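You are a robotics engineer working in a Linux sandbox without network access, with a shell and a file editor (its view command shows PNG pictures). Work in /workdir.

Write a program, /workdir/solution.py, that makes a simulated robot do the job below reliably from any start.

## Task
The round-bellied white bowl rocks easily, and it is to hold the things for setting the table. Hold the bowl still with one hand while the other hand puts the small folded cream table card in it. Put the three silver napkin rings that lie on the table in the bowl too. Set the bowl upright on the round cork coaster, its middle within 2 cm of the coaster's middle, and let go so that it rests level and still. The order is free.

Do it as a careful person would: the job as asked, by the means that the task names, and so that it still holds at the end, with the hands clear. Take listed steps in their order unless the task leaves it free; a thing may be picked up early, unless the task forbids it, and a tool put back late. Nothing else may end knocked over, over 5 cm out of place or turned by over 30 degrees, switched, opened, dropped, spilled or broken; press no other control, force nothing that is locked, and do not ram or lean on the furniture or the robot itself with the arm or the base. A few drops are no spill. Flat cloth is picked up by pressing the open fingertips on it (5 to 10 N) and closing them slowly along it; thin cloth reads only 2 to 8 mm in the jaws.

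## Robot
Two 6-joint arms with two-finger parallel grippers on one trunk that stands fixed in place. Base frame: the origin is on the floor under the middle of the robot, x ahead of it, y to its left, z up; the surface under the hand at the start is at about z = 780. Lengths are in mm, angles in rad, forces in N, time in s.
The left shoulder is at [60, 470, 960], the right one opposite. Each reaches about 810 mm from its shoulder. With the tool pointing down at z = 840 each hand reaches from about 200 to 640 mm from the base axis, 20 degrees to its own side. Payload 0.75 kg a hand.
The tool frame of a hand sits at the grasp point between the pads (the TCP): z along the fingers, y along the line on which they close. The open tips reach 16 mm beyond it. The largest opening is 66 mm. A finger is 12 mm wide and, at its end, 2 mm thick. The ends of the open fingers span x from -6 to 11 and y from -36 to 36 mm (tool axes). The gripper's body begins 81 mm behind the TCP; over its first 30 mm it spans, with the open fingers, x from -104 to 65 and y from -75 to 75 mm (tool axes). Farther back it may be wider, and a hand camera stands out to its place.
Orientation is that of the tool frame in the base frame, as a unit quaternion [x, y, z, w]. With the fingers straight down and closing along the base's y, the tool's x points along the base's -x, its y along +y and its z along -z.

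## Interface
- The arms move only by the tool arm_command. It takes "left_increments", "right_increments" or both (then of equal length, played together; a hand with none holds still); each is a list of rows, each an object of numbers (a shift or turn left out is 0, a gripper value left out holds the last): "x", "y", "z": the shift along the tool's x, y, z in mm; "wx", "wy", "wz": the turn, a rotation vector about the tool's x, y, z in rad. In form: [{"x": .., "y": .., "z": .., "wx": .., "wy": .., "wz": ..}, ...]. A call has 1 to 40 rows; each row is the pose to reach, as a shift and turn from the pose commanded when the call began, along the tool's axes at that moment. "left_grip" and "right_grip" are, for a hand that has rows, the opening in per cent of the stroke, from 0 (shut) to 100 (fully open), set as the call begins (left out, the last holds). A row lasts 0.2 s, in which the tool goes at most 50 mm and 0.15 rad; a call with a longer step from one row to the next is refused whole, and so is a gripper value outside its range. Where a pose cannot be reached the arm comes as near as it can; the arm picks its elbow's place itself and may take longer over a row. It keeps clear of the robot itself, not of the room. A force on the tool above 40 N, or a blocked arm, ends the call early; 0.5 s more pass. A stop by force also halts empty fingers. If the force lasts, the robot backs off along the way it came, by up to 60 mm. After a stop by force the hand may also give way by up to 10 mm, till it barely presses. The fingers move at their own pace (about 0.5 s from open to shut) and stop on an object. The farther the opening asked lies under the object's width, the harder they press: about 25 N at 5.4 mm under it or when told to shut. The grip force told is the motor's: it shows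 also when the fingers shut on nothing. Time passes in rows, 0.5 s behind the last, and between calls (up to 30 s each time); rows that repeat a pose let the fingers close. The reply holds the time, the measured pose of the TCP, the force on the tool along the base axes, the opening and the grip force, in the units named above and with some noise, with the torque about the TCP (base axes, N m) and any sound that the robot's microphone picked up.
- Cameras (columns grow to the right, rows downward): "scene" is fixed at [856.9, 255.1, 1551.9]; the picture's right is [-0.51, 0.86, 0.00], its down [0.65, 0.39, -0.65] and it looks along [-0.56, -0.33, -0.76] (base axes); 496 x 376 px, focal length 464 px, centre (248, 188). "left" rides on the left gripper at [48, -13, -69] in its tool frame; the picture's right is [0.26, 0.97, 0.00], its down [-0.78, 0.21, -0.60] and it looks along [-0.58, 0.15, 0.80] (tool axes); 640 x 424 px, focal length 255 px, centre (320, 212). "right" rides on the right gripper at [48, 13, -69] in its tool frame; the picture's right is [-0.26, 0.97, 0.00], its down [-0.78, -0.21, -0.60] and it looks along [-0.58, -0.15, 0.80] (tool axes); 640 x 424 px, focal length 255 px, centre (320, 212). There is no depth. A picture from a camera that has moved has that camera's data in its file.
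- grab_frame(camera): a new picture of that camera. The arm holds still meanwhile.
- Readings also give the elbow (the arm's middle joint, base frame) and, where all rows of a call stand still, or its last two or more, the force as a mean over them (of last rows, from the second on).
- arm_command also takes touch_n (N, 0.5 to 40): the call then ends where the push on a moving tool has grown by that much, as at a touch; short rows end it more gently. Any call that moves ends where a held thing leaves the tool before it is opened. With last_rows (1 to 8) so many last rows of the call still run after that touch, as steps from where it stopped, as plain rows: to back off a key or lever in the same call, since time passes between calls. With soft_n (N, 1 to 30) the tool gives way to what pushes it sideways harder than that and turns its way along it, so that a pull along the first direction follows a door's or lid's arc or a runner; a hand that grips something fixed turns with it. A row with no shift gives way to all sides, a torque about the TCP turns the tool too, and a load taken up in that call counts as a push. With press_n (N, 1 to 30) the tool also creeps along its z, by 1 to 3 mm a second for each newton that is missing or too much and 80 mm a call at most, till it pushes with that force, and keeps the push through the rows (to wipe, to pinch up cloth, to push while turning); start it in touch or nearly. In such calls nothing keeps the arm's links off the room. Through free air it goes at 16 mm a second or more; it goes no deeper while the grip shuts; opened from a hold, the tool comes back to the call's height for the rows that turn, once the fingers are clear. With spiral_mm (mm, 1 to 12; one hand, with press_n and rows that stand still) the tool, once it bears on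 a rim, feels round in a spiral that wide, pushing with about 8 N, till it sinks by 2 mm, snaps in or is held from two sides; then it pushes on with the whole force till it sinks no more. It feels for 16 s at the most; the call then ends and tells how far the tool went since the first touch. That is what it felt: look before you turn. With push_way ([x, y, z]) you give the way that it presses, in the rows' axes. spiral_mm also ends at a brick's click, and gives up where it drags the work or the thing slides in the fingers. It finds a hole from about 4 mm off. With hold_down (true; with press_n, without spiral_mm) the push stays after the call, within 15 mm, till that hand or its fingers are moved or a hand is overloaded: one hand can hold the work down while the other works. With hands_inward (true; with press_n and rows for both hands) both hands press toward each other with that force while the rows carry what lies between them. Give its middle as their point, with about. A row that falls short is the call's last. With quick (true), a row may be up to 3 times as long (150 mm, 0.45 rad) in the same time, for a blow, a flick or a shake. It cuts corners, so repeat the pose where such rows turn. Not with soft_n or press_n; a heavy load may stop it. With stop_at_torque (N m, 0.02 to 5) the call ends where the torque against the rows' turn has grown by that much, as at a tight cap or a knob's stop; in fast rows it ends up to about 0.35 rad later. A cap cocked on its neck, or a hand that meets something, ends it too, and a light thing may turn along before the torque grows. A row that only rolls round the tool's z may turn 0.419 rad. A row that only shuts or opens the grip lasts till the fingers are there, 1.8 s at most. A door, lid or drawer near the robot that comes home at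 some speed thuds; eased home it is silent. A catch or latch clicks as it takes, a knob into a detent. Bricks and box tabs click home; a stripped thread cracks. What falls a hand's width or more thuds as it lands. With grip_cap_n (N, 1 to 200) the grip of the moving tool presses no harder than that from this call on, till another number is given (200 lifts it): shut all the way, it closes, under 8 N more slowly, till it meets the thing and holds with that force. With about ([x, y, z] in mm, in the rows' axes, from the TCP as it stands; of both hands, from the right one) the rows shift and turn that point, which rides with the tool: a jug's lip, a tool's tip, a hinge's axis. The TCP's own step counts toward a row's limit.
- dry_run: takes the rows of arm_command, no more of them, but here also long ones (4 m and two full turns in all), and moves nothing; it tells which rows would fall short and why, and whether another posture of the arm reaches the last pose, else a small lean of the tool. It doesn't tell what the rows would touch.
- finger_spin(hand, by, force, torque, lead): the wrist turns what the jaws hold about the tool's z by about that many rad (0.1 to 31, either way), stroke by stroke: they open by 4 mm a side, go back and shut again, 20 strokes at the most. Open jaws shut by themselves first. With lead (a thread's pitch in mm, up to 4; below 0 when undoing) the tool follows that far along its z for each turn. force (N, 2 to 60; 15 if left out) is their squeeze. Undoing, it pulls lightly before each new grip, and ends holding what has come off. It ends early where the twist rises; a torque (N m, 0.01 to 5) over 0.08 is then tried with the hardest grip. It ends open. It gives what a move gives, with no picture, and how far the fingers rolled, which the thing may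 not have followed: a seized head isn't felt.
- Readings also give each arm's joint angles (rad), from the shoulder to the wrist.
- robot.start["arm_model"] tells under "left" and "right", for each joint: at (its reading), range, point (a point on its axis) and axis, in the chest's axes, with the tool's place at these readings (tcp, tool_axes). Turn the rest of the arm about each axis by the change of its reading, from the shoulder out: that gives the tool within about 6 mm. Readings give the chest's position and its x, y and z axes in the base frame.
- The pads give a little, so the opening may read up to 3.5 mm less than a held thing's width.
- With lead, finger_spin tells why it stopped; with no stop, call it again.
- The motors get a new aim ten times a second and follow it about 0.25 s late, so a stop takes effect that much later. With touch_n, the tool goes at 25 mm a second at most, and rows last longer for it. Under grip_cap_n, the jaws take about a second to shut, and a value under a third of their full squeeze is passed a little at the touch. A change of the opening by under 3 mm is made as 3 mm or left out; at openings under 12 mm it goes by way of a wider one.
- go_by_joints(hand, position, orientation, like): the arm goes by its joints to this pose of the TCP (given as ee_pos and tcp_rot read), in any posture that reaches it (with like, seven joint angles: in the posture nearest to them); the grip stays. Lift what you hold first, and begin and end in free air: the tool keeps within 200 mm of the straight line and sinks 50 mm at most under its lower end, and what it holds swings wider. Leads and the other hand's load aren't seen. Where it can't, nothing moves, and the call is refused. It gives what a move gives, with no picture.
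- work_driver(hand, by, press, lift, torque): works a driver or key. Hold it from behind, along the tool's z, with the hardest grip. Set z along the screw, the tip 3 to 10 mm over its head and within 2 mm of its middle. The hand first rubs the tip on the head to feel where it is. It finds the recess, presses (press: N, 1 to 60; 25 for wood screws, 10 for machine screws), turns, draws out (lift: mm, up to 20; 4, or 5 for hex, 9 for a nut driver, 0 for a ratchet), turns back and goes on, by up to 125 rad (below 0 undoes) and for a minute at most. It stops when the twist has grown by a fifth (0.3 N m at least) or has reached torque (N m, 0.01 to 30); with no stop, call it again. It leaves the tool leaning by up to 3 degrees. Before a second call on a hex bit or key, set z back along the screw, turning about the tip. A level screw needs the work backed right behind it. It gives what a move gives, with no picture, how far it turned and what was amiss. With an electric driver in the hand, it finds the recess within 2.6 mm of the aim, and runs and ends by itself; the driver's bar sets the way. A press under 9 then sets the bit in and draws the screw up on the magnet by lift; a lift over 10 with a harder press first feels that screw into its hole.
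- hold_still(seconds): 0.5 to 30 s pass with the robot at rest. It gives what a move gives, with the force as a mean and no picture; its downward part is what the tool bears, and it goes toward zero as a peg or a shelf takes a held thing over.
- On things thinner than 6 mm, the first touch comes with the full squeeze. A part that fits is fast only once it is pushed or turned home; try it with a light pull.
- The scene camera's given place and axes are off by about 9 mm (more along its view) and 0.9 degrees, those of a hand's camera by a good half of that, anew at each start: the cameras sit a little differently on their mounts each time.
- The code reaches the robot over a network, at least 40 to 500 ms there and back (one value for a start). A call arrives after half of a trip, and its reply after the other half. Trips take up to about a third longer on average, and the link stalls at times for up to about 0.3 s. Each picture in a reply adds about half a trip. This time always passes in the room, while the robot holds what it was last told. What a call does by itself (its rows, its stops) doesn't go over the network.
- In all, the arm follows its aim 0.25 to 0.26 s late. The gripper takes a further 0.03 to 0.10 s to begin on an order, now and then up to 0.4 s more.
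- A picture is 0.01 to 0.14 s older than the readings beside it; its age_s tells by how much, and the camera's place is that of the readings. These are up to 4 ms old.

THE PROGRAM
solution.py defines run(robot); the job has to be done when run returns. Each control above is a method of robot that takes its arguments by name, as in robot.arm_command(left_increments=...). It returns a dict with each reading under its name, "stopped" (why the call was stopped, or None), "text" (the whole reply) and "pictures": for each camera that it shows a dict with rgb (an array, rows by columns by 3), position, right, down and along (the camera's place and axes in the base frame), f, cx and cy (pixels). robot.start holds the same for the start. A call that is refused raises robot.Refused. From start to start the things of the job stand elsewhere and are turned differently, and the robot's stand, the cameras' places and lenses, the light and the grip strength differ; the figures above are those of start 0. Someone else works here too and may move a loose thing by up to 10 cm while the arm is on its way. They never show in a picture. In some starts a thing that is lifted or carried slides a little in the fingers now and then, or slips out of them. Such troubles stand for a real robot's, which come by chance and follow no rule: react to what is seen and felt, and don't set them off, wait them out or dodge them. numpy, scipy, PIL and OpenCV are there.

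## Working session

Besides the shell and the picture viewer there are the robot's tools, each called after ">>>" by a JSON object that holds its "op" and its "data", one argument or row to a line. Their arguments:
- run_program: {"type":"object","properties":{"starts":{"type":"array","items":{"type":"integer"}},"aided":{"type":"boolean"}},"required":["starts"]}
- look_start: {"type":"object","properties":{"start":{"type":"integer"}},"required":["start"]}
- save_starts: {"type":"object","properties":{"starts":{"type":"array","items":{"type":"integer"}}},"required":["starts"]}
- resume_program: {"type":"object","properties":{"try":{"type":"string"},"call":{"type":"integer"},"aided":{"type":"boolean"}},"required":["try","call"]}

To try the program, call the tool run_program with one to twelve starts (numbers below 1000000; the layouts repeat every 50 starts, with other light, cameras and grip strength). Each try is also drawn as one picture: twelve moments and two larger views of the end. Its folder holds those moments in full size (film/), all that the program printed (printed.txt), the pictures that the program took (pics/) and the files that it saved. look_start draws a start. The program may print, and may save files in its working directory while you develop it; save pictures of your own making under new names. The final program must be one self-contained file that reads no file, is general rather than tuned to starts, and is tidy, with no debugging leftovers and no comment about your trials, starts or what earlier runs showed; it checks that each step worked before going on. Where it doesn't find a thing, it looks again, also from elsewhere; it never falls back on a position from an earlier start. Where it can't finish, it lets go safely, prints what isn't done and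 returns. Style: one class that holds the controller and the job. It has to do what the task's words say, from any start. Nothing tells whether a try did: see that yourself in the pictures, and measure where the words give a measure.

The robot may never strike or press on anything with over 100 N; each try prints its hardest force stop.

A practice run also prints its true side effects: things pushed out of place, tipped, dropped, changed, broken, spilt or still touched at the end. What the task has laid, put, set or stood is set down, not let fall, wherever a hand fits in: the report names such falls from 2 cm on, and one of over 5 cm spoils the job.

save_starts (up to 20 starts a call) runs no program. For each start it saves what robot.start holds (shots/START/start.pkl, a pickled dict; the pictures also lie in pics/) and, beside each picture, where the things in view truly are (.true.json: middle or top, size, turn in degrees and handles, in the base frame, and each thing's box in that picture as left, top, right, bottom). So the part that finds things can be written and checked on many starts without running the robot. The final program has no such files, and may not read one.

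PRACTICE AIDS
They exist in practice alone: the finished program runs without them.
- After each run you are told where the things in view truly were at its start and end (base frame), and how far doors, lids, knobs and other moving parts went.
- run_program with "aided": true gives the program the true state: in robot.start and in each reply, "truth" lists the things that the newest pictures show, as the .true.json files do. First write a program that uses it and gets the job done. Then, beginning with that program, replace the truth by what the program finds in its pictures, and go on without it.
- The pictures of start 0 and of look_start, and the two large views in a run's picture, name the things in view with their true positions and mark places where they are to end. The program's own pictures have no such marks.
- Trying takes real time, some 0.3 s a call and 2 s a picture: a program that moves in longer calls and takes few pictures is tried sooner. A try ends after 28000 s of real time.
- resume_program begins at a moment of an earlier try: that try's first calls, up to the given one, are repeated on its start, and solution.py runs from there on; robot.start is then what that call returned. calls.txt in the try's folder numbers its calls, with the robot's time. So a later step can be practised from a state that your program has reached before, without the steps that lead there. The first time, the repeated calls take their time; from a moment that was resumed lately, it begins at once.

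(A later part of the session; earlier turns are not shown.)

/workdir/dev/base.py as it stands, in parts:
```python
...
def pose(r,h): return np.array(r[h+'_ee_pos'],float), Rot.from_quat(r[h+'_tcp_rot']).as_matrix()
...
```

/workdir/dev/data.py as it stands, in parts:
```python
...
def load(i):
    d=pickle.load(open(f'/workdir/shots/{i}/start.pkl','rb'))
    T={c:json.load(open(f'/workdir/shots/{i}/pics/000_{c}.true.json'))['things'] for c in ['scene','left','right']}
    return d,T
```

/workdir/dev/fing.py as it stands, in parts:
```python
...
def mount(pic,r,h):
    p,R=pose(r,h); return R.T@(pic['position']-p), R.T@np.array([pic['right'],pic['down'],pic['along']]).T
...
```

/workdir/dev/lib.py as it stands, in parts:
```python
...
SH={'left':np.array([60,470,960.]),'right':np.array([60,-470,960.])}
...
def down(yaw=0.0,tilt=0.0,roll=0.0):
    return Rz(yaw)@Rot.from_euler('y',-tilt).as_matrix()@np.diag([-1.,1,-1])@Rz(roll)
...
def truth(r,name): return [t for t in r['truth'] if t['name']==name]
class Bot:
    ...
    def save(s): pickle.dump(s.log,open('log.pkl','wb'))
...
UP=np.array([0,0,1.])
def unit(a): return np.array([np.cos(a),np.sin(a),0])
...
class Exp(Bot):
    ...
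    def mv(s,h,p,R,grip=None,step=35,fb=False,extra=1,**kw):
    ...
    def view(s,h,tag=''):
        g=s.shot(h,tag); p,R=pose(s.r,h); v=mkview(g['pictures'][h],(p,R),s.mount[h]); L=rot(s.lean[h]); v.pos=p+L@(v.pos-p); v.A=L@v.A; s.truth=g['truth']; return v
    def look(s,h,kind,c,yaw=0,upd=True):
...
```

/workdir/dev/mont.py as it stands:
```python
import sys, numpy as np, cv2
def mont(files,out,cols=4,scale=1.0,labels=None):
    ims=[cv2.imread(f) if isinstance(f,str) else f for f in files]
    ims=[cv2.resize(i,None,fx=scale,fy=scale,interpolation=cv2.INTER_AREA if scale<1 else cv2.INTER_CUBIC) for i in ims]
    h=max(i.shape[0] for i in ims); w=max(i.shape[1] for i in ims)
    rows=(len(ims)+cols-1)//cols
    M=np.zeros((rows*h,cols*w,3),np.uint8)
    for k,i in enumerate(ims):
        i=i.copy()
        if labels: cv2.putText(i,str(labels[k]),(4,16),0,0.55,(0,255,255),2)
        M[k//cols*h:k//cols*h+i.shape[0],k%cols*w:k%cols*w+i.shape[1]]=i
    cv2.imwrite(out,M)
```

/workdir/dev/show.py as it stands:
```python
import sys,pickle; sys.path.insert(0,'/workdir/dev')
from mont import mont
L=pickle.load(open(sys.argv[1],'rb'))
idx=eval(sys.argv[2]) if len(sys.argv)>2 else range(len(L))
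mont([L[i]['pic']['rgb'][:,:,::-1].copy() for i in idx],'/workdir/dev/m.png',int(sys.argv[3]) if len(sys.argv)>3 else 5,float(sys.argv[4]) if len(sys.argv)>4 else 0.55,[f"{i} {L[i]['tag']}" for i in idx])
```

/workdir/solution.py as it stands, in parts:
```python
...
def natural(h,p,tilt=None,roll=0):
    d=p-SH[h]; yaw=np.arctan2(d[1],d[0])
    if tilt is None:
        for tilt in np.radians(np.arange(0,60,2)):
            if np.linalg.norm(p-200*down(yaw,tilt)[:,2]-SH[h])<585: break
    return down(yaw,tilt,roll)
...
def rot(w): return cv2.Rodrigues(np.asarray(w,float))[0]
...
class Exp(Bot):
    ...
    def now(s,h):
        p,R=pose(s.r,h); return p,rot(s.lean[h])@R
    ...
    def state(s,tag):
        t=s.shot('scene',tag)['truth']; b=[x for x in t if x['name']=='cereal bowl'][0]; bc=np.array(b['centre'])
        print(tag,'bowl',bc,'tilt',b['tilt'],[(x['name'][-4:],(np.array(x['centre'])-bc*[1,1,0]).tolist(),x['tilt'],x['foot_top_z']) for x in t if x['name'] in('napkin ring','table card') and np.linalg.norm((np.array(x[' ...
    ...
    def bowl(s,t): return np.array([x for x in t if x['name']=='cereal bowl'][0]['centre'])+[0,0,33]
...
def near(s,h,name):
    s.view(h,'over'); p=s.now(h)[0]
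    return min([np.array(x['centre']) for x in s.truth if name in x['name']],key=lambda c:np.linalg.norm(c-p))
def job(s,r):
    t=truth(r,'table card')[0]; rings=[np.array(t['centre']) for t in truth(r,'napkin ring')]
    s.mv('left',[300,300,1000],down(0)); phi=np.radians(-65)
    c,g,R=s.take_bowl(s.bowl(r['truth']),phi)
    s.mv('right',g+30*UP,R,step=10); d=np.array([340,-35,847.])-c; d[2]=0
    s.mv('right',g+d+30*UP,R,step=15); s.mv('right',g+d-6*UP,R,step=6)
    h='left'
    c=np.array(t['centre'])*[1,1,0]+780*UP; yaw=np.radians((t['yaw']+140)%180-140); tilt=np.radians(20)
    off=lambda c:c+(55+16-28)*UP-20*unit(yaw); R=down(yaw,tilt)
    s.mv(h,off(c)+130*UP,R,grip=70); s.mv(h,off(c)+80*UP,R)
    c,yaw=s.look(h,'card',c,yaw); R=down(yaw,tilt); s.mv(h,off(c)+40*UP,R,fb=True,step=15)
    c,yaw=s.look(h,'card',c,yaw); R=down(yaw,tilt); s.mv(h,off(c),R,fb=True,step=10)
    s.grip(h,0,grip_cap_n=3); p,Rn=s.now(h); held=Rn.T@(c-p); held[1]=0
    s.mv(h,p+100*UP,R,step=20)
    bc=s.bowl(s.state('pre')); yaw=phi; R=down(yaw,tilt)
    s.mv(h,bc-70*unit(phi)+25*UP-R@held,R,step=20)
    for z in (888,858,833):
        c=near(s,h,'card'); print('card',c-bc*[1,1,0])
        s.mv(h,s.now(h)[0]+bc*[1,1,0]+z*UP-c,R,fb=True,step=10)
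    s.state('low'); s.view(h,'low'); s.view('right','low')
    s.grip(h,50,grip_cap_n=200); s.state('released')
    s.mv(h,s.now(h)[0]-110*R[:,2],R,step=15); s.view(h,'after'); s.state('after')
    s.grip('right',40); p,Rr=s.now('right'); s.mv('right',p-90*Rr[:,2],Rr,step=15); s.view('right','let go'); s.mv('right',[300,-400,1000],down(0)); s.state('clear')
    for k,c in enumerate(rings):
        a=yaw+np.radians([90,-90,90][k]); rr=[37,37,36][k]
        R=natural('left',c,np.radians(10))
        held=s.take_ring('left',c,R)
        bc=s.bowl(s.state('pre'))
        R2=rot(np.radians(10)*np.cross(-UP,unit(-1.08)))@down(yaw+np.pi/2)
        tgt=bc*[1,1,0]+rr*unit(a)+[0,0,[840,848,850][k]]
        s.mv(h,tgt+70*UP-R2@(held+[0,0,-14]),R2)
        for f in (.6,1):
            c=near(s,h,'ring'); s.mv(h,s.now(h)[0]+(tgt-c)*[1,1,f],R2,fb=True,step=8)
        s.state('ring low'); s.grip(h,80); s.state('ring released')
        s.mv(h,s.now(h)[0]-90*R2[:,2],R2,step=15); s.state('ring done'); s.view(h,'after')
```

>>> {"op": "run_program", "data": {
  "starts": [17],
  "aided": true
}}

```text
start 17: the program ran to its end; ended at 162 s after 103 calls; force stops 0; side effects: tent card was dropped, not set down; table card was let fall 7 cm into its place; picture: runs/010_start17/film.png
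truly, at the start (base frame, mm): cereal bowl middle [431.0, -93.0, 814.0], turned -146.0 degrees; table card middle [324.0, 93.0, 808.0], turned 155.0 degrees; bowl top [431.0, -93.0, 788.0], turned -146.0 degrees; napkin ring middle [491.0, 100.0, 794.0], turned 55.0 degrees; napkin ring middle [300.0, 205.0, 794.0], turned 5.0 degrees; napkin ring middle [483.0, 207.0, 794.0], turned 69.0 degrees; coaster top [405.0, -415.0, 786.0], turned -105.0 degrees; coaster middle [405.0, -415.0, 783.0], turned -105.0 degrees
truly, at the end (base frame, mm): cereal bowl middle [344.0, -31.0, 814.0], turned -152.0 degrees; table card middle [349.0, -46.0, 821.0], turned -48.0 degrees; bowl top [344.0, -31.0, 788.0], turned -152.0 degrees; napkin ring middle [355.0, -14.0, 814.0], turned 115.0 degrees; napkin ring middle [392.0, 225.0, 794.0], turned 6.0 degrees; napkin ring middle [378.0, -12.0, 837.0], turned 115.0 degrees; coaster top [405.0, -415.0, 786.0], turned -105.0 degrees; coaster middle [405.0, -415.0, 783.0], turned -105.0 degrees; short tan coverless book middle [742.0, -16.0, 853.0], turned 0.0 degrees; short pale coverless book middle [743.0, -49.0, 854.0], turned 0.0 degrees; tall coverless book middle [743.0, -78.0, 864.0], turned 0.0 degrees; dark carved bookend middle [739.0, 124.0, 878.0], turned -180.0 degrees; glue-stained coverless book middle [741.0, -110.0, 860.0], turned 0.0 degrees; thin coverless book middle [743.0, -139.0, 865.0], turned 0.0 degrees
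4. -31. 814.] tilt 0 [('card', [6.0, -13.0, 820.0], 109, [770.0, 870.0]), ('ring', [31.0, 17.0, 840.0], 18, [817.0, 864.0])]
  grip left 80 52.7 0.2 [-4.7, 6.8, 3.5] None []
ring released bowl [344. -31. 814.] tilt 0 [('card', [6.0, -14.0, 820.0], 109, [770.0, 870.0]), ('ring', [30.0, 16.0, 826.0], 23, [801.0, 851.0])]
ring done bowl [344. -31. 814.] tilt 0 [('card', [6.0, -14.0, 820.0], 109, [770.0, 870.0]), ('ring', [14.0, 16.0, 815.0], 30, [788.0, 841.0])]
  look left ring q0.00 c [286.5 188.5 820. ] d [-13.5 -16.5  12. ] w [0. 0. 0.] lean [-2.2  1.8  0. ]
  look left ring q0.04 c [308.4 193.4 829.3] d [21.9  4.9  9.3] w [-0. -0.  0.] lean [-2.2  1.8  0. ]
  at [-4.4  1.7 -2.9]
  grip left 0 0.0 24.7 [-6.4, 5.3, 3.2] None []
  lifted 0.0
pre bowl [344. -31. 814.] tilt 0 [('card', [6.0, -14.0, 820.0], 109, [770.0, 870.0]), ('ring', [14.0, 16.0, 815.0], 30, [788.0, 841.0])]
NOTE None ['left hand out of reach, approached as far as the arm can: row 9 (row 9: the arm is stretched; short by 9.0 mm and 0.0 rad)']
ring low bowl [344. -31. 814.] tilt 0 [('card', [6.0, -14.0, 820.0], 109, [770.0, 870.0]), ('ring', [14.0, 16.0, 815.0], 30, [788.0, 841.0])]
  grip left 80 53.0 0.0 [-0.6, 7.5, -2.7] None []
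ring released bowl [344. -31. 814.] tilt 0 [('card', [6.0, -14.0, 820.0], 109, [770.0, 870.0]), ('ring', [14.0, 16.0, 815.0], 30, [788.0, 841.0])]
NOTE None ['left hand out of reach, approached as far as the arm can: row 1 (row 1: the arm is stretched; short by 7.0 mm and 0.0 rad)']
ring done bowl [344. -31. 814.] tilt 0 [('card', [6.0, -14.0, 820.0], 109, [770.0, 870.0]), ('ring', [14.0, 16.0, 815.0], 30, [788.0, 841.0])]
  at [-0.1  0.1 -1.4]
  grip left 0 44.5 31.9 [-7.4, 6.5, 3.5] None []
  lifted 44.5
pre bowl [344. -31. 814.] tilt 0 [('card', [6.0, -14.0, 820.0], 109, [770.0, 870.0]), ('ring', [14.0, 16.0, 815.0], 30, [788.0, 841.0])]
ring low bowl [344. -31. 814.] tilt 0 [('card', [5.0, -15.0, 821.0], 110, [770.0, 871.0]), ('ring', [12.0, 17.0, 815.0], 31, [788.0, 841.0]), ('ring', [33.0, 14.0, 850.0], 15, [828.0, 872.0])]
  grip left 80 53.0 0.4 [4.2, -4.5, 5.5] None []
ring released bowl [344. -31. 814.] tilt 0 [('card', [5.0, -15.0, 821.0], 110, [770.0, 872.0]), ('ring', [12.0, 17.0, 815.0], 31, [788.0, 841.0]), ('ring', [36.0, 16.0, 837.0], 50, [803.0, 871.0])]
ring done bowl [344. -31. 814.] tilt 0 [('card', [5.0, -15.0, 821.0], 110, [770.0, 872.0]), ('ring', [11.0, 17.0, 814.0], 31, [788.0, 841.0]), ('ring', [34.0, 19.0, 837.0], 47, [805.0, 869.0])]
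```

```bash
cd /workdir; head -16 runs/010_start17/printed.txt; python3 -c "
import pickle,numpy as np
L=pickle.load(open('runs/010_start17/log.pkl','rb'))
for i,l in enumerate(L[:14]): print(i,l['tag'],l['cam'],l['r']['clock'],l['r']['left_ee_pos'],l['r']['left_opening'],[(t['centre'],t['tilt']) for t in l['truth'] if 'card' in t['name']])"; python3 dev/show.py runs/010_start17/log.pkl "[6,7,8,9,10,11,12,13,14]" 3 0.7
```

```text
start bowl [431. -93. 814.] tilt 0 []
  at [0.4 0.4 2.2]
  grip right 0 10.5 31.6 [-0.3, -0.9, 5.9] None []
gripped bowl [430. -91. 814.] tilt 0 []
  look right bowl q0.19 c [431.  -93.9 850.3] d [-0.5  2.1 -0.7] w [-0.3  0.9  0. ] lean [-1.1 -1.5  0. ]
  grip left 0 21.4 1.2 [-1.7, 4.5, 3.1] None []
pre bowl [341. -29. 814.] tilt 1 []
card [-29.  63. 906.]
NOTE stopped in row 5 (left hand): the held thing left the tool; the commanded pose is now the measured one ['stopped in row 5 (left hand): the held thing left the tool; the commanded pose is now the measured one']
card [ 18. -15. 834.]
card [ 18. -15. 834.]
low bowl [341. -29. 814.] tilt 1 [('card', [18.0, -15.0, 834.0], 100, [779.0, 888.0])]
  grip left 50 33.0 0.1 [6.9, -14.2, -0.3] None []
released bowl [341. -29. 814.] tilt 1 [('card', [18.0, -15.0, 834.0], 100, [779.0, 888.0])]
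after bowl [341. -29. 814.] tilt 1 [('card', [18.0, -15.0, 834.0], 100, [779.0, 888.0])]
  grip right 40 26.5 0.1 [4.6, 4.4, 1.5] None []
0 start scene 0.0 [333.4, 121.1, 1032.8] 66.0 [([324.0, 93.0, 808.0], 0)]
1 bowl right 7.1 [299.1, 298.3, 997.3] 66.0 [([324.0, 93.0, 808.0], 0)]
2 bowl right 9.5 [298.9, 298.5, 997.4] 66.0 [([324.0, 93.0, 808.0], 0)]
3 gripped scene 14.3 [298.8, 298.9, 997.4] 66.0 [([324.0, 93.0, 808.0], 0)]
4 bowl right 14.3 [298.8, 298.9, 997.4] 66.0 [([324.0, 93.0, 808.0], 0)]
5 card left 26.6 [307.6, 101.8, 911.1] 45.9 [([324.0, 93.0, 808.0], 0)]
6 card left 29.3 [305.5, 100.2, 864.6] 45.9 [([324.0, 93.0, 808.0], 0)]
7 pre scene 38.2 [301.6, 102.8, 911.0] 21.8 [([321.0, 94.0, 899.0], 0)]
8 over left 41.4 [300.9, 55.0, 916.2] 21.8 [([312.0, 34.0, 906.0], 1)]
9 over left 44.6 [321.2, 18.3, 905.1] 0.0 [([359.0, -44.0, 834.0], 100)]
10 over left 47.3 [305.0, 33.3, 920.9] 0.0 [([359.0, -44.0, 834.0], 100)]
11 low scene 49.7 [286.2, 49.1, 920.0] 0.0 [([359.0, -44.0, 834.0], 100)]
12 low left 49.7 [286.2, 49.1, 920.0] 0.0 [([359.0, -44.0, 834.0], 100)]
13 low right 49.7 [286.2, 49.1, 920.0] 0.0 [([359.0, -44.0, 834.0], 100)]
```

View /workdir/dev/m.png

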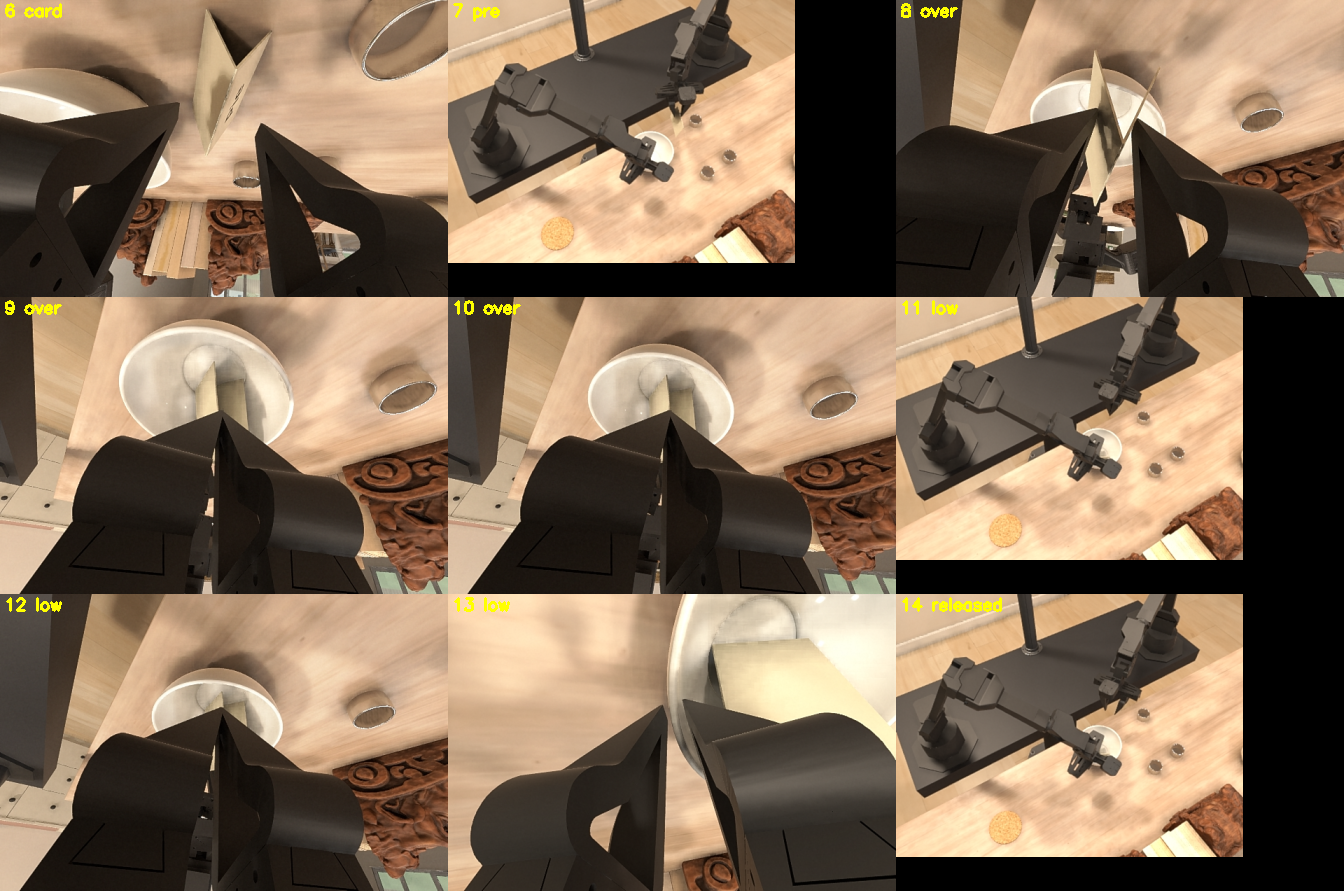

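```bash
cd /workdir; python3 -c "
import pickle,numpy as np,sys
sys.path.insert(0,'dev')
from base import *
np.set_printoptions(precision=1,suppress=True)
L=pickle.load(open('runs/010_start17/log.pkl','rb'))
p,R=pose(L[8]['r'],'right'); print(p,R[:,2],np.degrees(np.arccos(-R[2,2])))
p0,_=pose(L[8]['r'],'left'); p1,_=pose(L[9]['r'],'left'); c0=np.array([312,34,906.]); print(p0,p1)
for t in (0,.25,.5,.75,1,1.25):
    e=c0+(p1-p0)*t+45*np.array([np.cos(-1.134),np.sin(-1.134),0])+[0,0,27.5]; print(t,e,R.T@(e-p))
"; python3 dev/show.py runs/005_start5/log.pkl "range(8)" 4 0.6;  sed -n '/^def job/,$p' runs/005_start5/solution.py | head -30
```

```text
[377.1 -97.  842.6] [-0.1  0.2 -1. ] 15.815912139956412
[300.9  55.  916.2] [321.2  18.3 905.1]
0 [331.   -6.8 933.5] [  4.1 122.2 -59.9]
0.25 [336.1 -16.  930.7] [  3.4 111.4 -60. ]
0.5 [341.2 -25.1 928. ] [  2.6 100.5 -60.2]
0.75 [346.3 -34.3 925.2] [  1.8  89.7 -60.4]
1 [351.3 -43.5 922.4] [  1.1  78.9 -60.6]
1.25 [356.4 -52.7 919.6] [  0.3  68.1 -60.8]
```

View /workdir/dev/m.png

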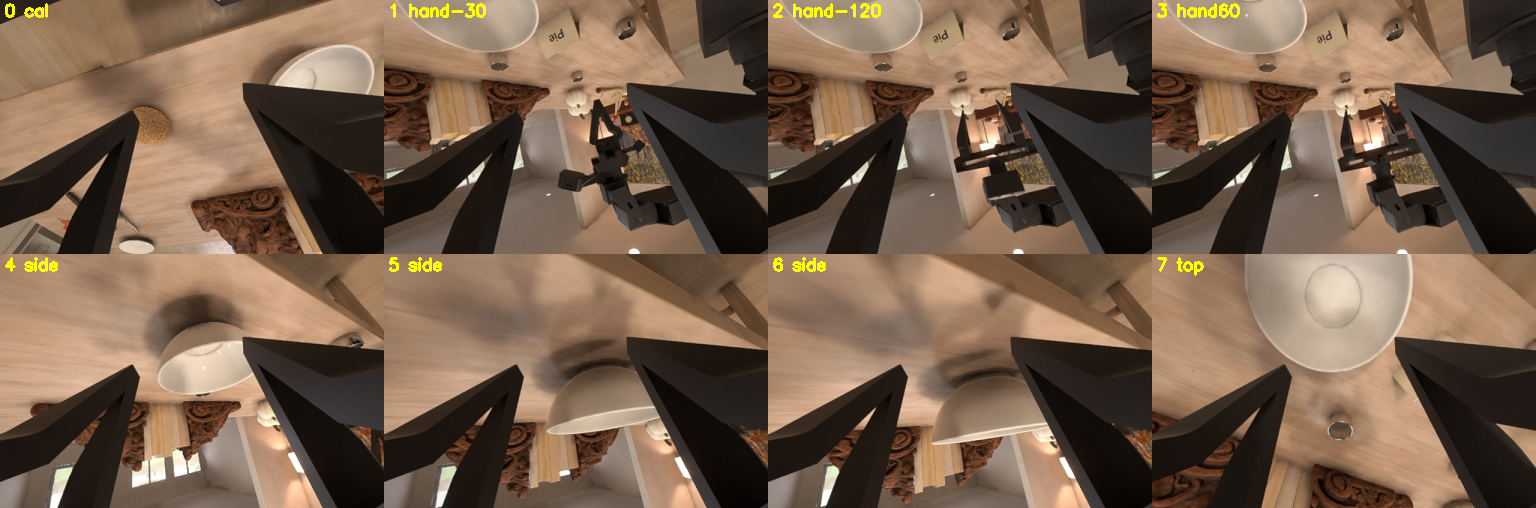

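```bash
cd /workdir; cat dev/lib.py > solution.py; cat >> solution.py <<'EOF'
def run(robot):
    b=Exp(robot)
    try: job(b,robot.start)
    finally: b.save()
def job(s,r):
    h='left'; t=truth(r,'table card')[0]; out=[]
    for cap in (3,6):
        if t['tilt']>5: break
        c=np.array(t['centre'])*[1,1,0]+780*UP; d=c-SH[h]; y0=np.degrees(np.arctan2(d[1],d[0]))
        yaw=np.radians((t['yaw']-y0+90)%180-90+y0); tilt=np.radians(15)
        off=lambda c:c+(55+16-28)*UP-10*unit(yaw); R=down(yaw,tilt)
        s.mv(h,off(c)+80*UP,R,grip=70,grip_cap_n=200)
        c,yaw=s.look(h,'card',c,yaw); R=down(yaw,tilt); s.mv(h,off(c)+40*UP,R,fb=True,step=15)
        c,yaw=s.look(h,'card',c,yaw); R=down(yaw,tilt); s.mv(h,off(c),R,fb=True,step=10)
        s.r=s.robot.arm_command(left_increments=[{}]*4,left_grip=0,grip_cap_n=cap); t0=s.r['clock']; p=off(c); seq=[(s.r[h+'_opening'],s.r[h+'_gripper_force'])]
        for k in range(12):
            s.mv(h,p+[[0,0,85],[-30,30,90],[0,-20,70]][k%3],R,step=12); seq.append((s.r[h+'_opening'],s.r[h+'_gripper_force']))
            if s.r['stopped']: break
        out.append(f"cap {cap} t={s.r['clock']-t0:.0f} {s.r['stopped'] is not None} "+' '.join(f'{a}/{b}' for a,b in seq[::2]))
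        if not s.r['stopped']: s.mv(h,p-4*UP,R,step=10)
        s.r=s.robot.arm_command(left_increments=[{}]*4,left_grip=70,grip_cap_n=200); s.mv(h,p+90*UP,R); s.view(h,'x'); t=[x for x in s.truth if 'card' in x['name']][0]
    print('\n'.join(out))
EOF
```

```text
(no output)
```

>>> {"op": "run_program", "data": {
  "starts": [17,0,1,2,3,6],
  "aided": true
}}

```text
start 17: the program ran to its end; ended at 88 s after 44 calls; force stops 0; side effects: none; picture: runs/011_start17/film.png
truly, at the start (base frame, mm): cereal bowl middle [431.0, -93.0, 814.0], turned -146.0 degrees; table card middle [324.0, 93.0, 808.0], turned 155.0 degrees; bowl top [431.0, -93.0, 788.0], turned -146.0 degrees; napkin ring middle [491.0, 100.0, 794.0], turned 55.0 degrees; napkin ring middle [300.0, 205.0, 794.0], turned 5.0 degrees; napkin ring middle [483.0, 207.0, 794.0], turned 69.0 degrees; coaster top [405.0, -415.0, 786.0], turned -105.0 degrees; coaster middle [405.0, -415.0, 783.0], turned -105.0 degrees
truly, at the end (base frame, mm): cereal bowl middle [431.0, -93.0, 814.0], turned -146.0 degrees; table card middle [325.0, 86.0, 808.0], turned 157.0 degrees; bowl top [431.0, -93.0, 788.0], turned -146.0 degrees; napkin ring middle [491.0, 100.0, 794.0], turned 55.0 degrees; napkin ring middle [300.0, 205.0, 794.0], turned 5.0 degrees; napkin ring middle [483.0, 207.0, 794.0], turned 69.0 degrees; coaster top [405.0, -415.0, 786.0], turned -105.0 degrees; coaster middle [405.0, -415.0, 783.0], turned -105.0 degrees; dark carved bookend middle [739.0, 124.0, 878.0], turned -180.0 degrees; short tan coverless book middle [742.0, -16.0, 853.0], turned 0.0 degrees
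cap 3 t=25 False 18.4/8.7 18.4/4.0 18.4/4.0 18.4/4.3 18.4/4.0 18.4/4.4 18.4/4.1
cap 6 t=25 False 19.4/4.5 19.0/3.0 19.0/3.4 19.0/3.4 19.0/3.6 19.0/3.5 19.0/3.4

start 0: the program ran to its end; ended at 73 s after 44 calls; force stops 0; side effects: none; picture: runs/011_start0/film.png
truly, at the start (base frame, mm): cereal bowl middle [498.0, -91.0, 814.0], turned 91.0 degrees; table card middle [304.0, 31.0, 808.0], turned 145.0 degrees; bowl top [498.0, -91.0, 788.0], turned 91.0 degrees; napkin ring middle [541.0, 108.0, 794.0], turned -109.0 degrees; napkin ring middle [277.0, 144.0, 794.0], turned 110.0 degrees; napkin ring middle [441.0, 264.0, 794.0], turned -17.0 degrees; coaster top [451.0, -318.0, 786.0], turned -117.0 degrees; coaster middle [451.0, -318.0, 783.0], turned -117.0 degrees
truly, at the end (base frame, mm): cereal bowl middle [498.0, -91.0, 814.0], turned 91.0 degrees; table card middle [305.0, 26.0, 808.0], turned 145.0 degrees; bowl top [498.0, -91.0, 788.0], turned 91.0 degrees; napkin ring middle [541.0, 108.0, 794.0], turned -109.0 degrees; napkin ring middle [277.0, 144.0, 794.0], turned 110.0 degrees; napkin ring middle [441.0, 264.0, 794.0], turned -17.0 degrees; coaster top [451.0, -318.0, 786.0], turned -117.0 degrees; coaster middle [451.0, -318.0, 783.0], turned -117.0 degrees
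cap 3 t=22 False 23.2/1.7 23.2/1.6 23.2/1.6 23.2/1.6 23.2/1.4 23.2/1.3 23.2/1.3
cap 6 t=22 False 18.8/3.7 18.6/3.2 18.6/3.6 18.6/3.5 18.6/3.5 18.6/3.6 18.6/3.3

start 1: the program ran to its end; ended at 76 s after 44 calls; force stops 0; side effects: none; picture: runs/011_start1/film.png
truly, at the start (base frame, mm): cereal bowl middle [518.0, -103.0, 814.0], turned -125.0 degrees; table card middle [351.0, 98.0, 808.0], turned -166.0 degrees; bowl top [518.0, -103.0, 788.0], turned -125.0 degrees; napkin ring middle [451.0, 77.0, 794.0], turned 135.0 degrees; napkin ring middle [455.0, 279.0, 794.0], turned -114.0 degrees; napkin ring middle [459.0, 208.0, 794.0], turned -85.0 degrees; coaster top [530.0, -354.0, 786.0], turned 175.0 degrees
truly, at the end (base frame, mm): cereal bowl middle [518.0, -103.0, 814.0], turned -125.0 degrees; table card middle [352.0, 87.0, 808.0], turned -164.0 degrees; bowl top [518.0, -103.0, 788.0], turned -125.0 degrees; napkin ring middle [451.0, 77.0, 794.0], turned 135.0 degrees; napkin ring middle [455.0, 279.0, 794.0], turned -114.0 degrees; napkin ring middle [459.0, 208.0, 794.0], turned -85.0 degrees; coaster top [530.0, -354.0, 786.0], turned 175.0 degrees
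cap 3 t=22 False 23.1/1.2 23.1/1.7 23.1/1.5 23.1/1.5 23.1/1.5 23.1/1.3 23.1/1.6
cap 6 t=22 False 20.6/4.0 19.9/3.6 19.9/4.0 19.9/3.8 19.9/3.9 19.9/4.0 19.9/4.0

start 2: the program ran to its end; ended at 77 s after 44 calls; force stops 0; side effects: none; picture: runs/011_start2/film.png
truly, at the start (base frame, mm): cereal bowl middle [427.0, -31.0, 814.0], turned -30.0 degrees; table card middle [281.0, 140.0, 808.0], turned 15.0 degrees; bowl top [427.0, -31.0, 788.0], turned -30.0 degrees; napkin ring middle [413.0, 209.0, 794.0], turned -51.0 degrees; napkin ring middle [305.0, 357.0, 794.0], turned 121.0 degrees; napkin ring middle [520.0, 177.0, 794.0], turned 33.0 degrees; coaster top [512.0, -292.0, 786.0], turned 55.0 degrees; coaster middle [512.0, -292.0, 783.0], turned 55.0 degrees
truly, at the end (base frame, mm): cereal bowl middle [427.0, -31.0, 814.0], turned -30.0 degrees; table card middle [332.0, 212.0, 808.0], turned 17.0 degrees; bowl top [427.0, -31.0, 788.0], turned -30.0 degrees; napkin ring middle [413.0, 209.0, 794.0], turned -51.0 degrees; napkin ring middle [305.0, 357.0, 794.0], turned 121.0 degrees; napkin ring middle [520.0, 177.0, 794.0], turned 33.0 degrees; coaster top [512.0, -292.0, 786.0], turned 55.0 degrees; medium white pumpkin middle [645.0, 465.0, 833.0], turned -172.0 degrees; dark carved bookend middle [739.0, 174.0, 878.0], turned -180.0 degrees; coaster middle [512.0, -292.0, 783.0], turned 55.0 degrees
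cap 3 t=22 False 0.0/0.0 0.0/0.0 0.0/0.0 0.0/0.1 0.0/0.0 0.0/0.1 0.0/0.0
cap 6 t=22 False 19.0/5.5 18.5/4.3 18.5/4.0 18.5/4.2 18.5/4.0 18.5/3.8 18.5/4.2

start 3: the program ran to its end; ended at 50 s after 33 calls; force stops 0; side effects: tent card was dropped, not set down; table card was let fall 7 cm into its place; picture: runs/011_start3/film.png
truly, at the start (base frame, mm): cereal bowl middle [486.0, -186.0, 814.0], turned -152.0 degrees; table card middle [459.0, 96.0, 808.0], turned -175.0 degrees; bowl top [486.0, -186.0, 788.0], turned -152.0 degrees; napkin ring middle [468.0, -9.0, 794.0], turned -174.0 degrees; napkin ring middle [414.0, 189.0, 794.0], turned -52.0 degrees; napkin ring middle [556.0, 191.0, 794.0], turned -167.0 degrees; coaster top [481.0, -371.0, 786.0], turned 84.0 degrees; coaster middle [481.0, -371.0, 783.0], turned 84.0 degrees
truly, at the end (base frame, mm): cereal bowl middle [486.0, -186.0, 814.0], turned -152.0 degrees; table card middle [436.0, 114.0, 808.0], turned -177.0 degrees; bowl top [486.0, -186.0, 788.0], turned -152.0 degrees; napkin ring middle [468.0, -9.0, 794.0], turned -174.0 degrees; napkin ring middle [414.0, 189.0, 794.0], turned -52.0 degrees; napkin ring middle [556.0, 191.0, 794.0], turned -167.0 degrees; coaster top [481.0, -371.0, 786.0], turned 84.0 degrees; dark carved bookend middle [739.0, 74.0, 878.0], turned -180.0 degrees; short tan coverless book middle [742.0, -66.0, 853.0], turned 0.0 degrees; medium white pumpkin middle [645.0, 365.0, 833.0], turned -172.0 degrees; short pale coverless book middle [743.0, -99.0, 854.0], turned 0.0 degrees; coaster middle [481.0, -371.0, 783.0], turned 84.0 degrees; tall coverless book middle [743.0, -128.0, 864.0], turned 0.0 degrees; glue-stained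 coverless book middle [741.0, -160.0, 860.0], turned 0.0 degrees; thin coverless book middle [743.0, -189.0, 865.0], turned 0.0 degrees
NOTE stopped in row 5 (left hand): the held thing left the tool; the commanded pose is now the measured one ['stopped in row 5 (left hand): the held thing left the tool; the commanded pose is now the measured one']
cap 3 t=21 False 21.6/1.8 21.6/2.2 21.6/1.5 21.6/2.4 21.6/1.6 21.6/1.9 21.6/2.2
cap 6 t=4 True 17.9/3.6 0.0/21.3

start 6: the program ran to its end; ended at 71 s after 44 calls; force stops 0; side effects: none; picture: runs/011_start6/film.png
truly, at the start (base frame, mm): cereal bowl middle [347.0, -179.0, 814.0], turned 60.0 degrees; table card middle [398.0, 19.0, 808.0], turned -178.0 degrees; bowl top [347.0, -179.0, 788.0], turned 60.0 degrees; napkin ring middle [523.0, -107.0, 794.0], turned -57.0 degrees; napkin ring middle [332.0, 155.0, 794.0], turned 97.0 degrees; napkin ring middle [406.0, 209.0, 794.0], turned 99.0 degrees; coaster top [295.0, -368.0, 786.0], turned -62.0 degrees; coaster middle [295.0, -368.0, 783.0], turned -62.0 degrees; dark carved bookend middle [739.0, 74.0, 878.0], turned -180.0 degrees
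truly, at the end (base frame, mm): cereal bowl middle [347.0, -179.0, 814.0], turned 60.0 degrees; table card middle [395.0, 7.0, 808.0], turned -179.0 degrees; bowl top [347.0, -179.0, 788.0], turned 60.0 degrees; napkin ring middle [523.0, -107.0, 794.0], turned -57.0 degrees; napkin ring middle [332.0, 155.0, 794.0], turned 97.0 degrees; napkin ring middle [406.0, 209.0, 794.0], turned 99.0 degrees; coaster top [295.0, -368.0, 786.0], turned -62.0 degrees; dark carved bookend middle [739.0, 74.0, 878.0], turned -180.0 degrees; short tan coverless book middle [742.0, -66.0, 853.0], turned 0.0 degrees; coaster middle [295.0, -368.0, 783.0], turned -62.0 degrees; short pale coverless book middle [743.0, -99.0, 854.0], turned 0.0 degrees; tall coverless book middle [743.0, -128.0, 864.0], turned 0.0 degrees; glue-stained coverless book middle [741.0, -160.0, 860.0], turned 0.0 degrees; thin coverless book middle [743.0, -189.0, 865.0], turned 0.0 degrees; medium white pumpkin middle [645.0, 365.0, 833.0], turned -172.0 degrees
cap 3 t=21 False 21.1/11.1 20.8/3.1 20.8/3.3 20.8/3.6 20.8/3.2 20.8/3.3 20.8/3.7
cap 6 t=21 False 21.8/3.8 20.9/3.9 20.9/4.2 20.9/4.3 20.9/3.8 20.9/4.1 20.9/4.4
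```

```bash
cd /workdir; python3 -c "
import pickle,numpy as np
for f,idx in (('009_start17',range(3,10)),('010_start17',range(6,12)),('011_start3',range(0,6))):
  L=pickle.load(open(f'runs/{f}/log.pkl','rb')); print(f)
  for i in idx:
    l=L[i]; print(i,l['tag'],l['r']['clock'],l['r']['left_ee_pos'],l['r']['left_opening'],l['r']['left_gripper_force'],l['r']['left_contact_force'],[(t['centre'],t['tilt']) for t in l['truth'] if 'card' in t['name']])
    if l['r']['stopped']: print(l['r']['text'][:300])
"; tail -12 runs/011_start3/calls.txt; ls runs/011_start3/film; sed -n 20,30p runs/010_start17/calls.txt
```

```text
009_start17
3 card held 39.6 [329.4, 90.7, 822.5] 20.1 2.0 [1.1, -2.5, 4.2] [([324.0, 94.0, 808.0], 0)]
4 card lifted 42.7 [328.8, 93.0, 914.6] 20.4 2.0 [-1.1, 0.5, -8.9] [([323.0, 96.0, 900.0], 0)]
5 pre 42.7 [328.8, 93.0, 914.6] 20.4 2.0 [-1.1, 0.5, -8.9] [([323.0, 96.0, 901.0], 0)]
6 over 49.1 [350.7, -83.0, 955.5] 2.4 0.1 [5.4, -11.4, 3.9] [([336.0, -83.0, 822.0], 104)]
clock: 49.1
left_ee_pos: [350.7, -83.0, 955.5]
left_tcp_rot: [0.604, 0.781, -0.079, 0.135]
left_contact_force: [5.4, -11.4, 3.9]
left_wrist_torque: [0.29, 0.06, -0.02]
left_opening: 2.4
left_gripper_force: 0.1
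left_joint angles: [1.075, 0.852, 0.0, 0.609, 0.037, 1.368, -0.244]
left_elbow: [186.0, 23
7 over 51.4 [361.1, -82.5, 968.2] 0.0 24.8 [-15.1, 25.9, -7.0] [([336.0, -83.0, 822.0], 104)]
8 low 53.4 [366.2, -80.6, 965.9] 0.0 25.2 [6.5, -10.0, 4.2] [([336.0, -83.0, 822.0], 104)]
9 low 53.4 [366.2, -80.6, 965.9] 0.0 25.2 [6.5, -10.0, 4.2] [([336.0, -83.0, 822.0], 104)]
010_start17
6 card 29.3 [305.5, 100.2, 864.6] 45.9 0.0 [2.5, -2.3, 5.9] [([324.0, 93.0, 808.0], 0)]
7 pre 38.2 [301.6, 102.8, 911.0] 21.8 2.2 [0.2, -2.0, -7.9] [([321.0, 94.0, 899.0], 0)]
8 over 41.4 [300.9, 55.0, 916.2] 21.8 2.4 [-6.0, 8.5, 1.0] [([312.0, 34.0, 906.0], 1)]
9 over 44.6 [321.2, 18.3, 905.1] 0.0 8.0 [2.5, -6.1, 1.1] [([359.0, -44.0, 834.0], 100)]
clock: 44.6
left_ee_pos: [321.2, 18.3, 905.1]
left_tcp_rot: [0.533, 0.829, -0.062, 0.155]
left_contact_force: [2.5, -6.1, 1.1]
left_wrist_torque: [0.38, 0.11, -0.04]
left_opening: 0.0
left_gripper_force: 8.0
left_joint angles: [1.061, 0.429, 0.0, 1.532, -0.049, 0.848, -0.056]
left_elbow: [146.8, 314
10 over 47.3 [305.0, 33.3, 920.9] 0.0 7.3 [7.9, -14.6, -3.3] [([359.0, -44.0, 834.0], 100)]
11 low 49.7 [286.2, 49.1, 920.0] 0.0 7.9 [9.8, -14.9, 0.0] [([359.0, -44.0, 834.0], 100)]
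011_start3
0 card 2.4 [445.4, 94.8, 906.2] 46.0 0.1 [-10.1, 9.9, 1.2] [([459.0, 96.0, 808.0], 0)]
1 card 3.8 [450.1, 95.4, 868.5] 46.0 0.0 [1.8, -2.5, 5.8] [([459.0, 96.0, 808.0], 0)]
2 x 35.0 [445.0, 99.1, 893.9] 46.5 0.1 [0.4, -0.9, -8.8] [([459.0, 90.0, 808.0], 0)]
3 card 36.1 [448.3, 92.6, 895.9] 46.5 0.1 [-4.9, 7.2, -2.5] [([459.0, 90.0, 808.0], 0)]
4 card 37.6 [448.7, 88.4, 876.8] 46.5 0.1 [2.6, -2.9, 6.4] [([459.0, 90.0, 808.0], 0)]
5 x 50.3 [444.7, 92.3, 920.3] 46.5 0.1 [-14.4, 15.9, -2.5] [([436.0, 114.0, 808.0], 0)]
22 35.1 s grab_frame
23 36.1 s arm_command
24 36.2 s grab_frame
25 37.6 s arm_command
26 37.6 s grab_frame
27 39.7 s arm_command
28 43.2 s arm_command
29 45.5 s arm_command
30 47.6 s arm_command
31 49.1 s arm_command
32 50.3 s arm_command
33 50.3 s grab_frame
00_0s.png
01_6s.png
02_12s.png
03_12s.png
04_18s.png
05_25s.png
06_32s.png
07_38s.png
08_43s.png
09_43s.png
10_49s.png
11_50s.png
20 32.1 s arm_command
21 35.8 s arm_command
22 38.2 s arm_command
23 38.7 s grab_frame
24 41.4 s arm_command
25 42.0 s grab_frame
26 44.6 s arm_command
27 45.1 s grab_frame
28 47.3 s arm_command
29 47.7 s grab_frame
30 49.7 s arm_command
```

```bash
cd /workdir; python3 - <<'EOF'
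src=open('runs/010_start17/solution.py').read()
a=src.index("    s.mv('left',[300,300,1000]"); b=src.index("    s.state('low')")
new='''    h='left'; yaw=phi=np.radians(-65); s.mount['right']=np.array([-2,-3,-1.9,0,0,0]); s.mount['left']=np.array([3,3.3,-4.3,0,0,0])
    R=s.now(h)[1]; bc=s.bowl(r['truth'])
    for o,z in ((-60,882),(-15,880),(-5,860),(0,833)):
        c=near(s,h,'card'); print('card',c-bc*[1,1,0],s.r['left_opening'])
        s.mv(h,s.now(h)[0]+bc*[1,1,0]+z*UP+o*unit(phi)-c,R,fb=True,step=10)
'''
src=src[:a]+new+src[b:]
src=src.replace("        R=natural('left',c,np.radians(10))\n","        c=max([np.array(x['centre']) for x in truth(dict(truth=s.state('x')),'napkin ring')],key=lambda c:c[1]); R=natural('left',c,np.radians(10))\n").replace("[840,848,850]","[840,848,850]").replace("R2=rot(np.radians(10)","R2=rot(np.radians(14)")
open('solution.py','w').write(src)
EOF
```

```text
(no output)
```

>>> {"op": "resume_program", "data": {
  "try": "runs/010_start17",
  "call": 24,
  "aided": true
}}

```text
start 17: the program ran to its end; ended at 168 s after 87 calls; force stops 0; side effects: napkin ring was let fall 3 cm into its place; napkin ring was let fall 4 cm into its place; picture: runs/012_start17/film.png
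truly, at the start (base frame, mm): cereal bowl middle [431.0, -93.0, 814.0], turned -146.0 degrees; table card middle [324.0, 93.0, 808.0], turned 155.0 degrees; bowl top [431.0, -93.0, 788.0], turned -146.0 degrees; napkin ring middle [491.0, 100.0, 794.0], turned 55.0 degrees; napkin ring middle [300.0, 205.0, 794.0], turned 5.0 degrees; napkin ring middle [483.0, 207.0, 794.0], turned 69.0 degrees; coaster top [405.0, -415.0, 786.0], turned -105.0 degrees; coaster middle [405.0, -415.0, 783.0], turned -105.0 degrees
truly, at the end (base frame, mm): cereal bowl middle [341.0, -29.0, 814.0], turned -144.0 degrees; table card middle [328.0, -35.0, 837.0], turned 104.0 degrees; bowl top [341.0, -29.0, 788.0], turned -144.0 degrees; napkin ring middle [491.0, 100.0, 794.0], turned 55.0 degrees; napkin ring middle [375.0, -19.0, 823.0], turned 83.0 degrees; napkin ring middle [352.0, -28.0, 802.0], turned 108.0 degrees; coaster top [405.0, -415.0, 786.0], turned -105.0 degrees; coaster middle [405.0, -415.0, 783.0], turned -105.0 degrees; short tan coverless book middle [742.0, -16.0, 853.0], turned 0.0 degrees; short pale coverless book middle [743.0, -49.0, 854.0], turned 0.0 degrees; tall coverless book middle [743.0, -78.0, 864.0], turned 0.0 degrees; dark carved bookend middle [739.0, 124.0, 878.0], turned -180.0 degrees; glue-stained coverless book middle [741.0, -110.0, 860.0], turned 0.0 degrees; thin coverless book middle [743.0, -139.0, 865.0], turned 0.0 degrees
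3.0, 860.0])]
ring low bowl [341. -29. 814.] tilt 0 [('card', [1.0, 0.0, 831.0], 1, [803.0, 860.0]), ('ring', [34.0, 15.0, 840.0], 17, [817.0, 863.0])]
  grip left 80 53.4 0.1 [-5.8, 8.6, 1.3] None []
ring released bowl [341. -29. 814.] tilt 0 [('card', [-12.0, -6.0, 836.0], 57, [788.0, 885.0]), ('ring', [11.0, 1.0, 802.0], 0, [788.0, 816.0])]
ring done bowl [341. -29. 814.] tilt 0 [('card', [-12.0, -6.0, 836.0], 57, [788.0, 885.0]), ('ring', [11.0, 1.0, 802.0], 0, [788.0, 816.0])]
x bowl [341. -29. 814.] tilt 0 [('card', [-12.0, -6.0, 836.0], 57, [788.0, 885.0]), ('ring', [11.0, 1.0, 802.0], 0, [788.0, 816.0])]
  look left ring q0.00 c [289.5 190.  820. ] d [-10.5 -15.   12. ] w [0. 0. 0.] lean [-2.  -0.3  0. ]
  look left ring q0.04 c [284.2 173.5 830.5] d [ -5.3 -16.5  10.5] w [ 0.  0. -0.] lean [-2.  -0.2  0. ]
  at [-2.1  4.  -2.4]
  grip left 0 0.0 25.1 [-4.0, 6.5, 2.3] None []
  lifted 0.0
pre bowl [341. -29. 814.] tilt 0 [('card', [-12.0, -6.0, 836.0], 57, [788.0, 885.0]), ('ring', [11.0, 1.0, 802.0], 0, [788.0, 816.0])]
ring low bowl [341. -29. 814.] tilt 0 [('card', [-12.0, -6.0, 836.0], 57, [788.0, 885.0]), ('ring', [11.0, 1.0, 802.0], 0, [788.0, 816.0])]
  grip left 80 53.0 0.2 [2.4, -7.7, 2.5] None []
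ring released bowl [341. -29. 814.] tilt 0 [('card', [-12.0, -6.0, 836.0], 57, [788.0, 885.0]), ('ring', [11.0, 1.0, 802.0], 0, [788.0, 816.0])]
ring done bowl [341. -29. 814.] tilt 0 [('card', [-12.0, -6.0, 836.0], 57, [788.0, 885.0]), ('ring', [11.0, 1.0, 802.0], 0, [788.0, 816.0])]
x bowl [341. -29. 814.] tilt 0 [('card', [-12.0, -6.0, 836.0], 57, [788.0, 885.0]), ('ring', [11.0, 1.0, 802.0], 0, [788.0, 816.0])]
  at [ 2.1  1.  -0.6]
  grip left 0 44.2 32.1 [0.4, 1.9, 7.0] None []
  lifted 43.9
pre bowl [341. -29. 814.] tilt 0 [('card', [-12.0, -6.0, 836.0], 57, [788.0, 885.0]), ('ring', [11.0, 1.0, 802.0], 0, [788.0, 816.0])]
ring low bowl [341. -29. 814.] tilt 0 [('card', [-12.0, -6.0, 836.0], 57, [788.0, 885.0]), ('ring', [33.0, 16.0, 850.0], 16, [829.0, 871.0]), ('ring', [11.0, 1.0, 802.0], 0, [788.0, 816.0])]
  grip left 80 53.0 0.1 [2.8, -4.1, 5.4] None []
ring released bowl [341. -29. 814.] tilt 0 [('card', [-12.0, -6.0, 837.0], 56, [788.0, 886.0]), ('ring', [34.0, 10.0, 824.0], 45, [791.0, 856.0]), ('ring', [11.0, 1.0, 802.0], 0, [788.0, 816.0])]
ring done bowl [341. -29. 814.] tilt 0 [('card', [-13.0, -6.0, 837.0], 56, [788.0, 886.0]), ('ring', [34.0, 10.0, 823.0], 45, [791.0, 856.0]), ('ring', [11.0, 1.0, 802.0], 0, [788.0, 816.0])]
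```

```bash
cd /workdir; head -16 runs/012_start17/printed.txt | cut -c1-200; python3 -c "
import pickle,numpy as np
L=pickle.load(open('runs/012_start17/log.pkl','rb'))
print([(i,l['tag']) for i,l in enumerate(L) if l['tag'] in('after','low','let go')])"; python3 dev/show.py runs/012_start17/log.pkl "[i for i,l in enumerate(L) if l['tag'] in('after','low','let go')]+[len(L)-2]" 3 0.7
```

```text
start bowl [341. -29. 814.] tilt 1 [('card', [-29.0, 63.0, 906.0], 1, [878.0, 934.0])]
card [-29.  63. 906.] 21.8
card [-22.  52. 877.] 20.4
card [ -6.  13. 881.] 20.4
card [ -2.   6. 858.] 20.4
low bowl [341. -29. 814.] tilt 1 [('card', [1.0, 0.0, 834.0], 2, [805.0, 863.0])]
  grip left 50 33.7 0.1 [-7.1, 14.2, 2.3] None []
released bowl [341. -29. 814.] tilt 1 [('card', [1.0, -1.0, 832.0], 1, [803.0, 860.0])]
after bowl [341. -29. 815.] tilt 1 [('card', [1.0, -1.0, 832.0], 1, [803.0, 861.0])]
  grip right 40 26.5 0.0 [4.7, 4.0, 0.5] None []
clear bowl [341. -29. 814.] tilt 0 [('card', [1.0, 0.0, 831.0], 1, [803.0, 860.0])]
x bowl [341. -29. 814.] tilt 0 [('card', [1.0, 0.0, 831.0], 1, [803.0, 860.0])]
  at [ 0.2  2.4 -1.2]
  grip left 0 44.5 32.2 [-1.3, 2.2, 5.0] None []
  lifted 44.2
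pre bowl [341. -29. 814.] tilt 0 [('card', [1.0, 0.0, 831.0], 1, [803.0, 860.0])]
[(5, 'low'), (6, 'low'), (7, 'low'), (9, 'after'), (10, 'after'), (11, 'let go'), (22, 'after'), (32, 'after'), (42, 'after')]
```

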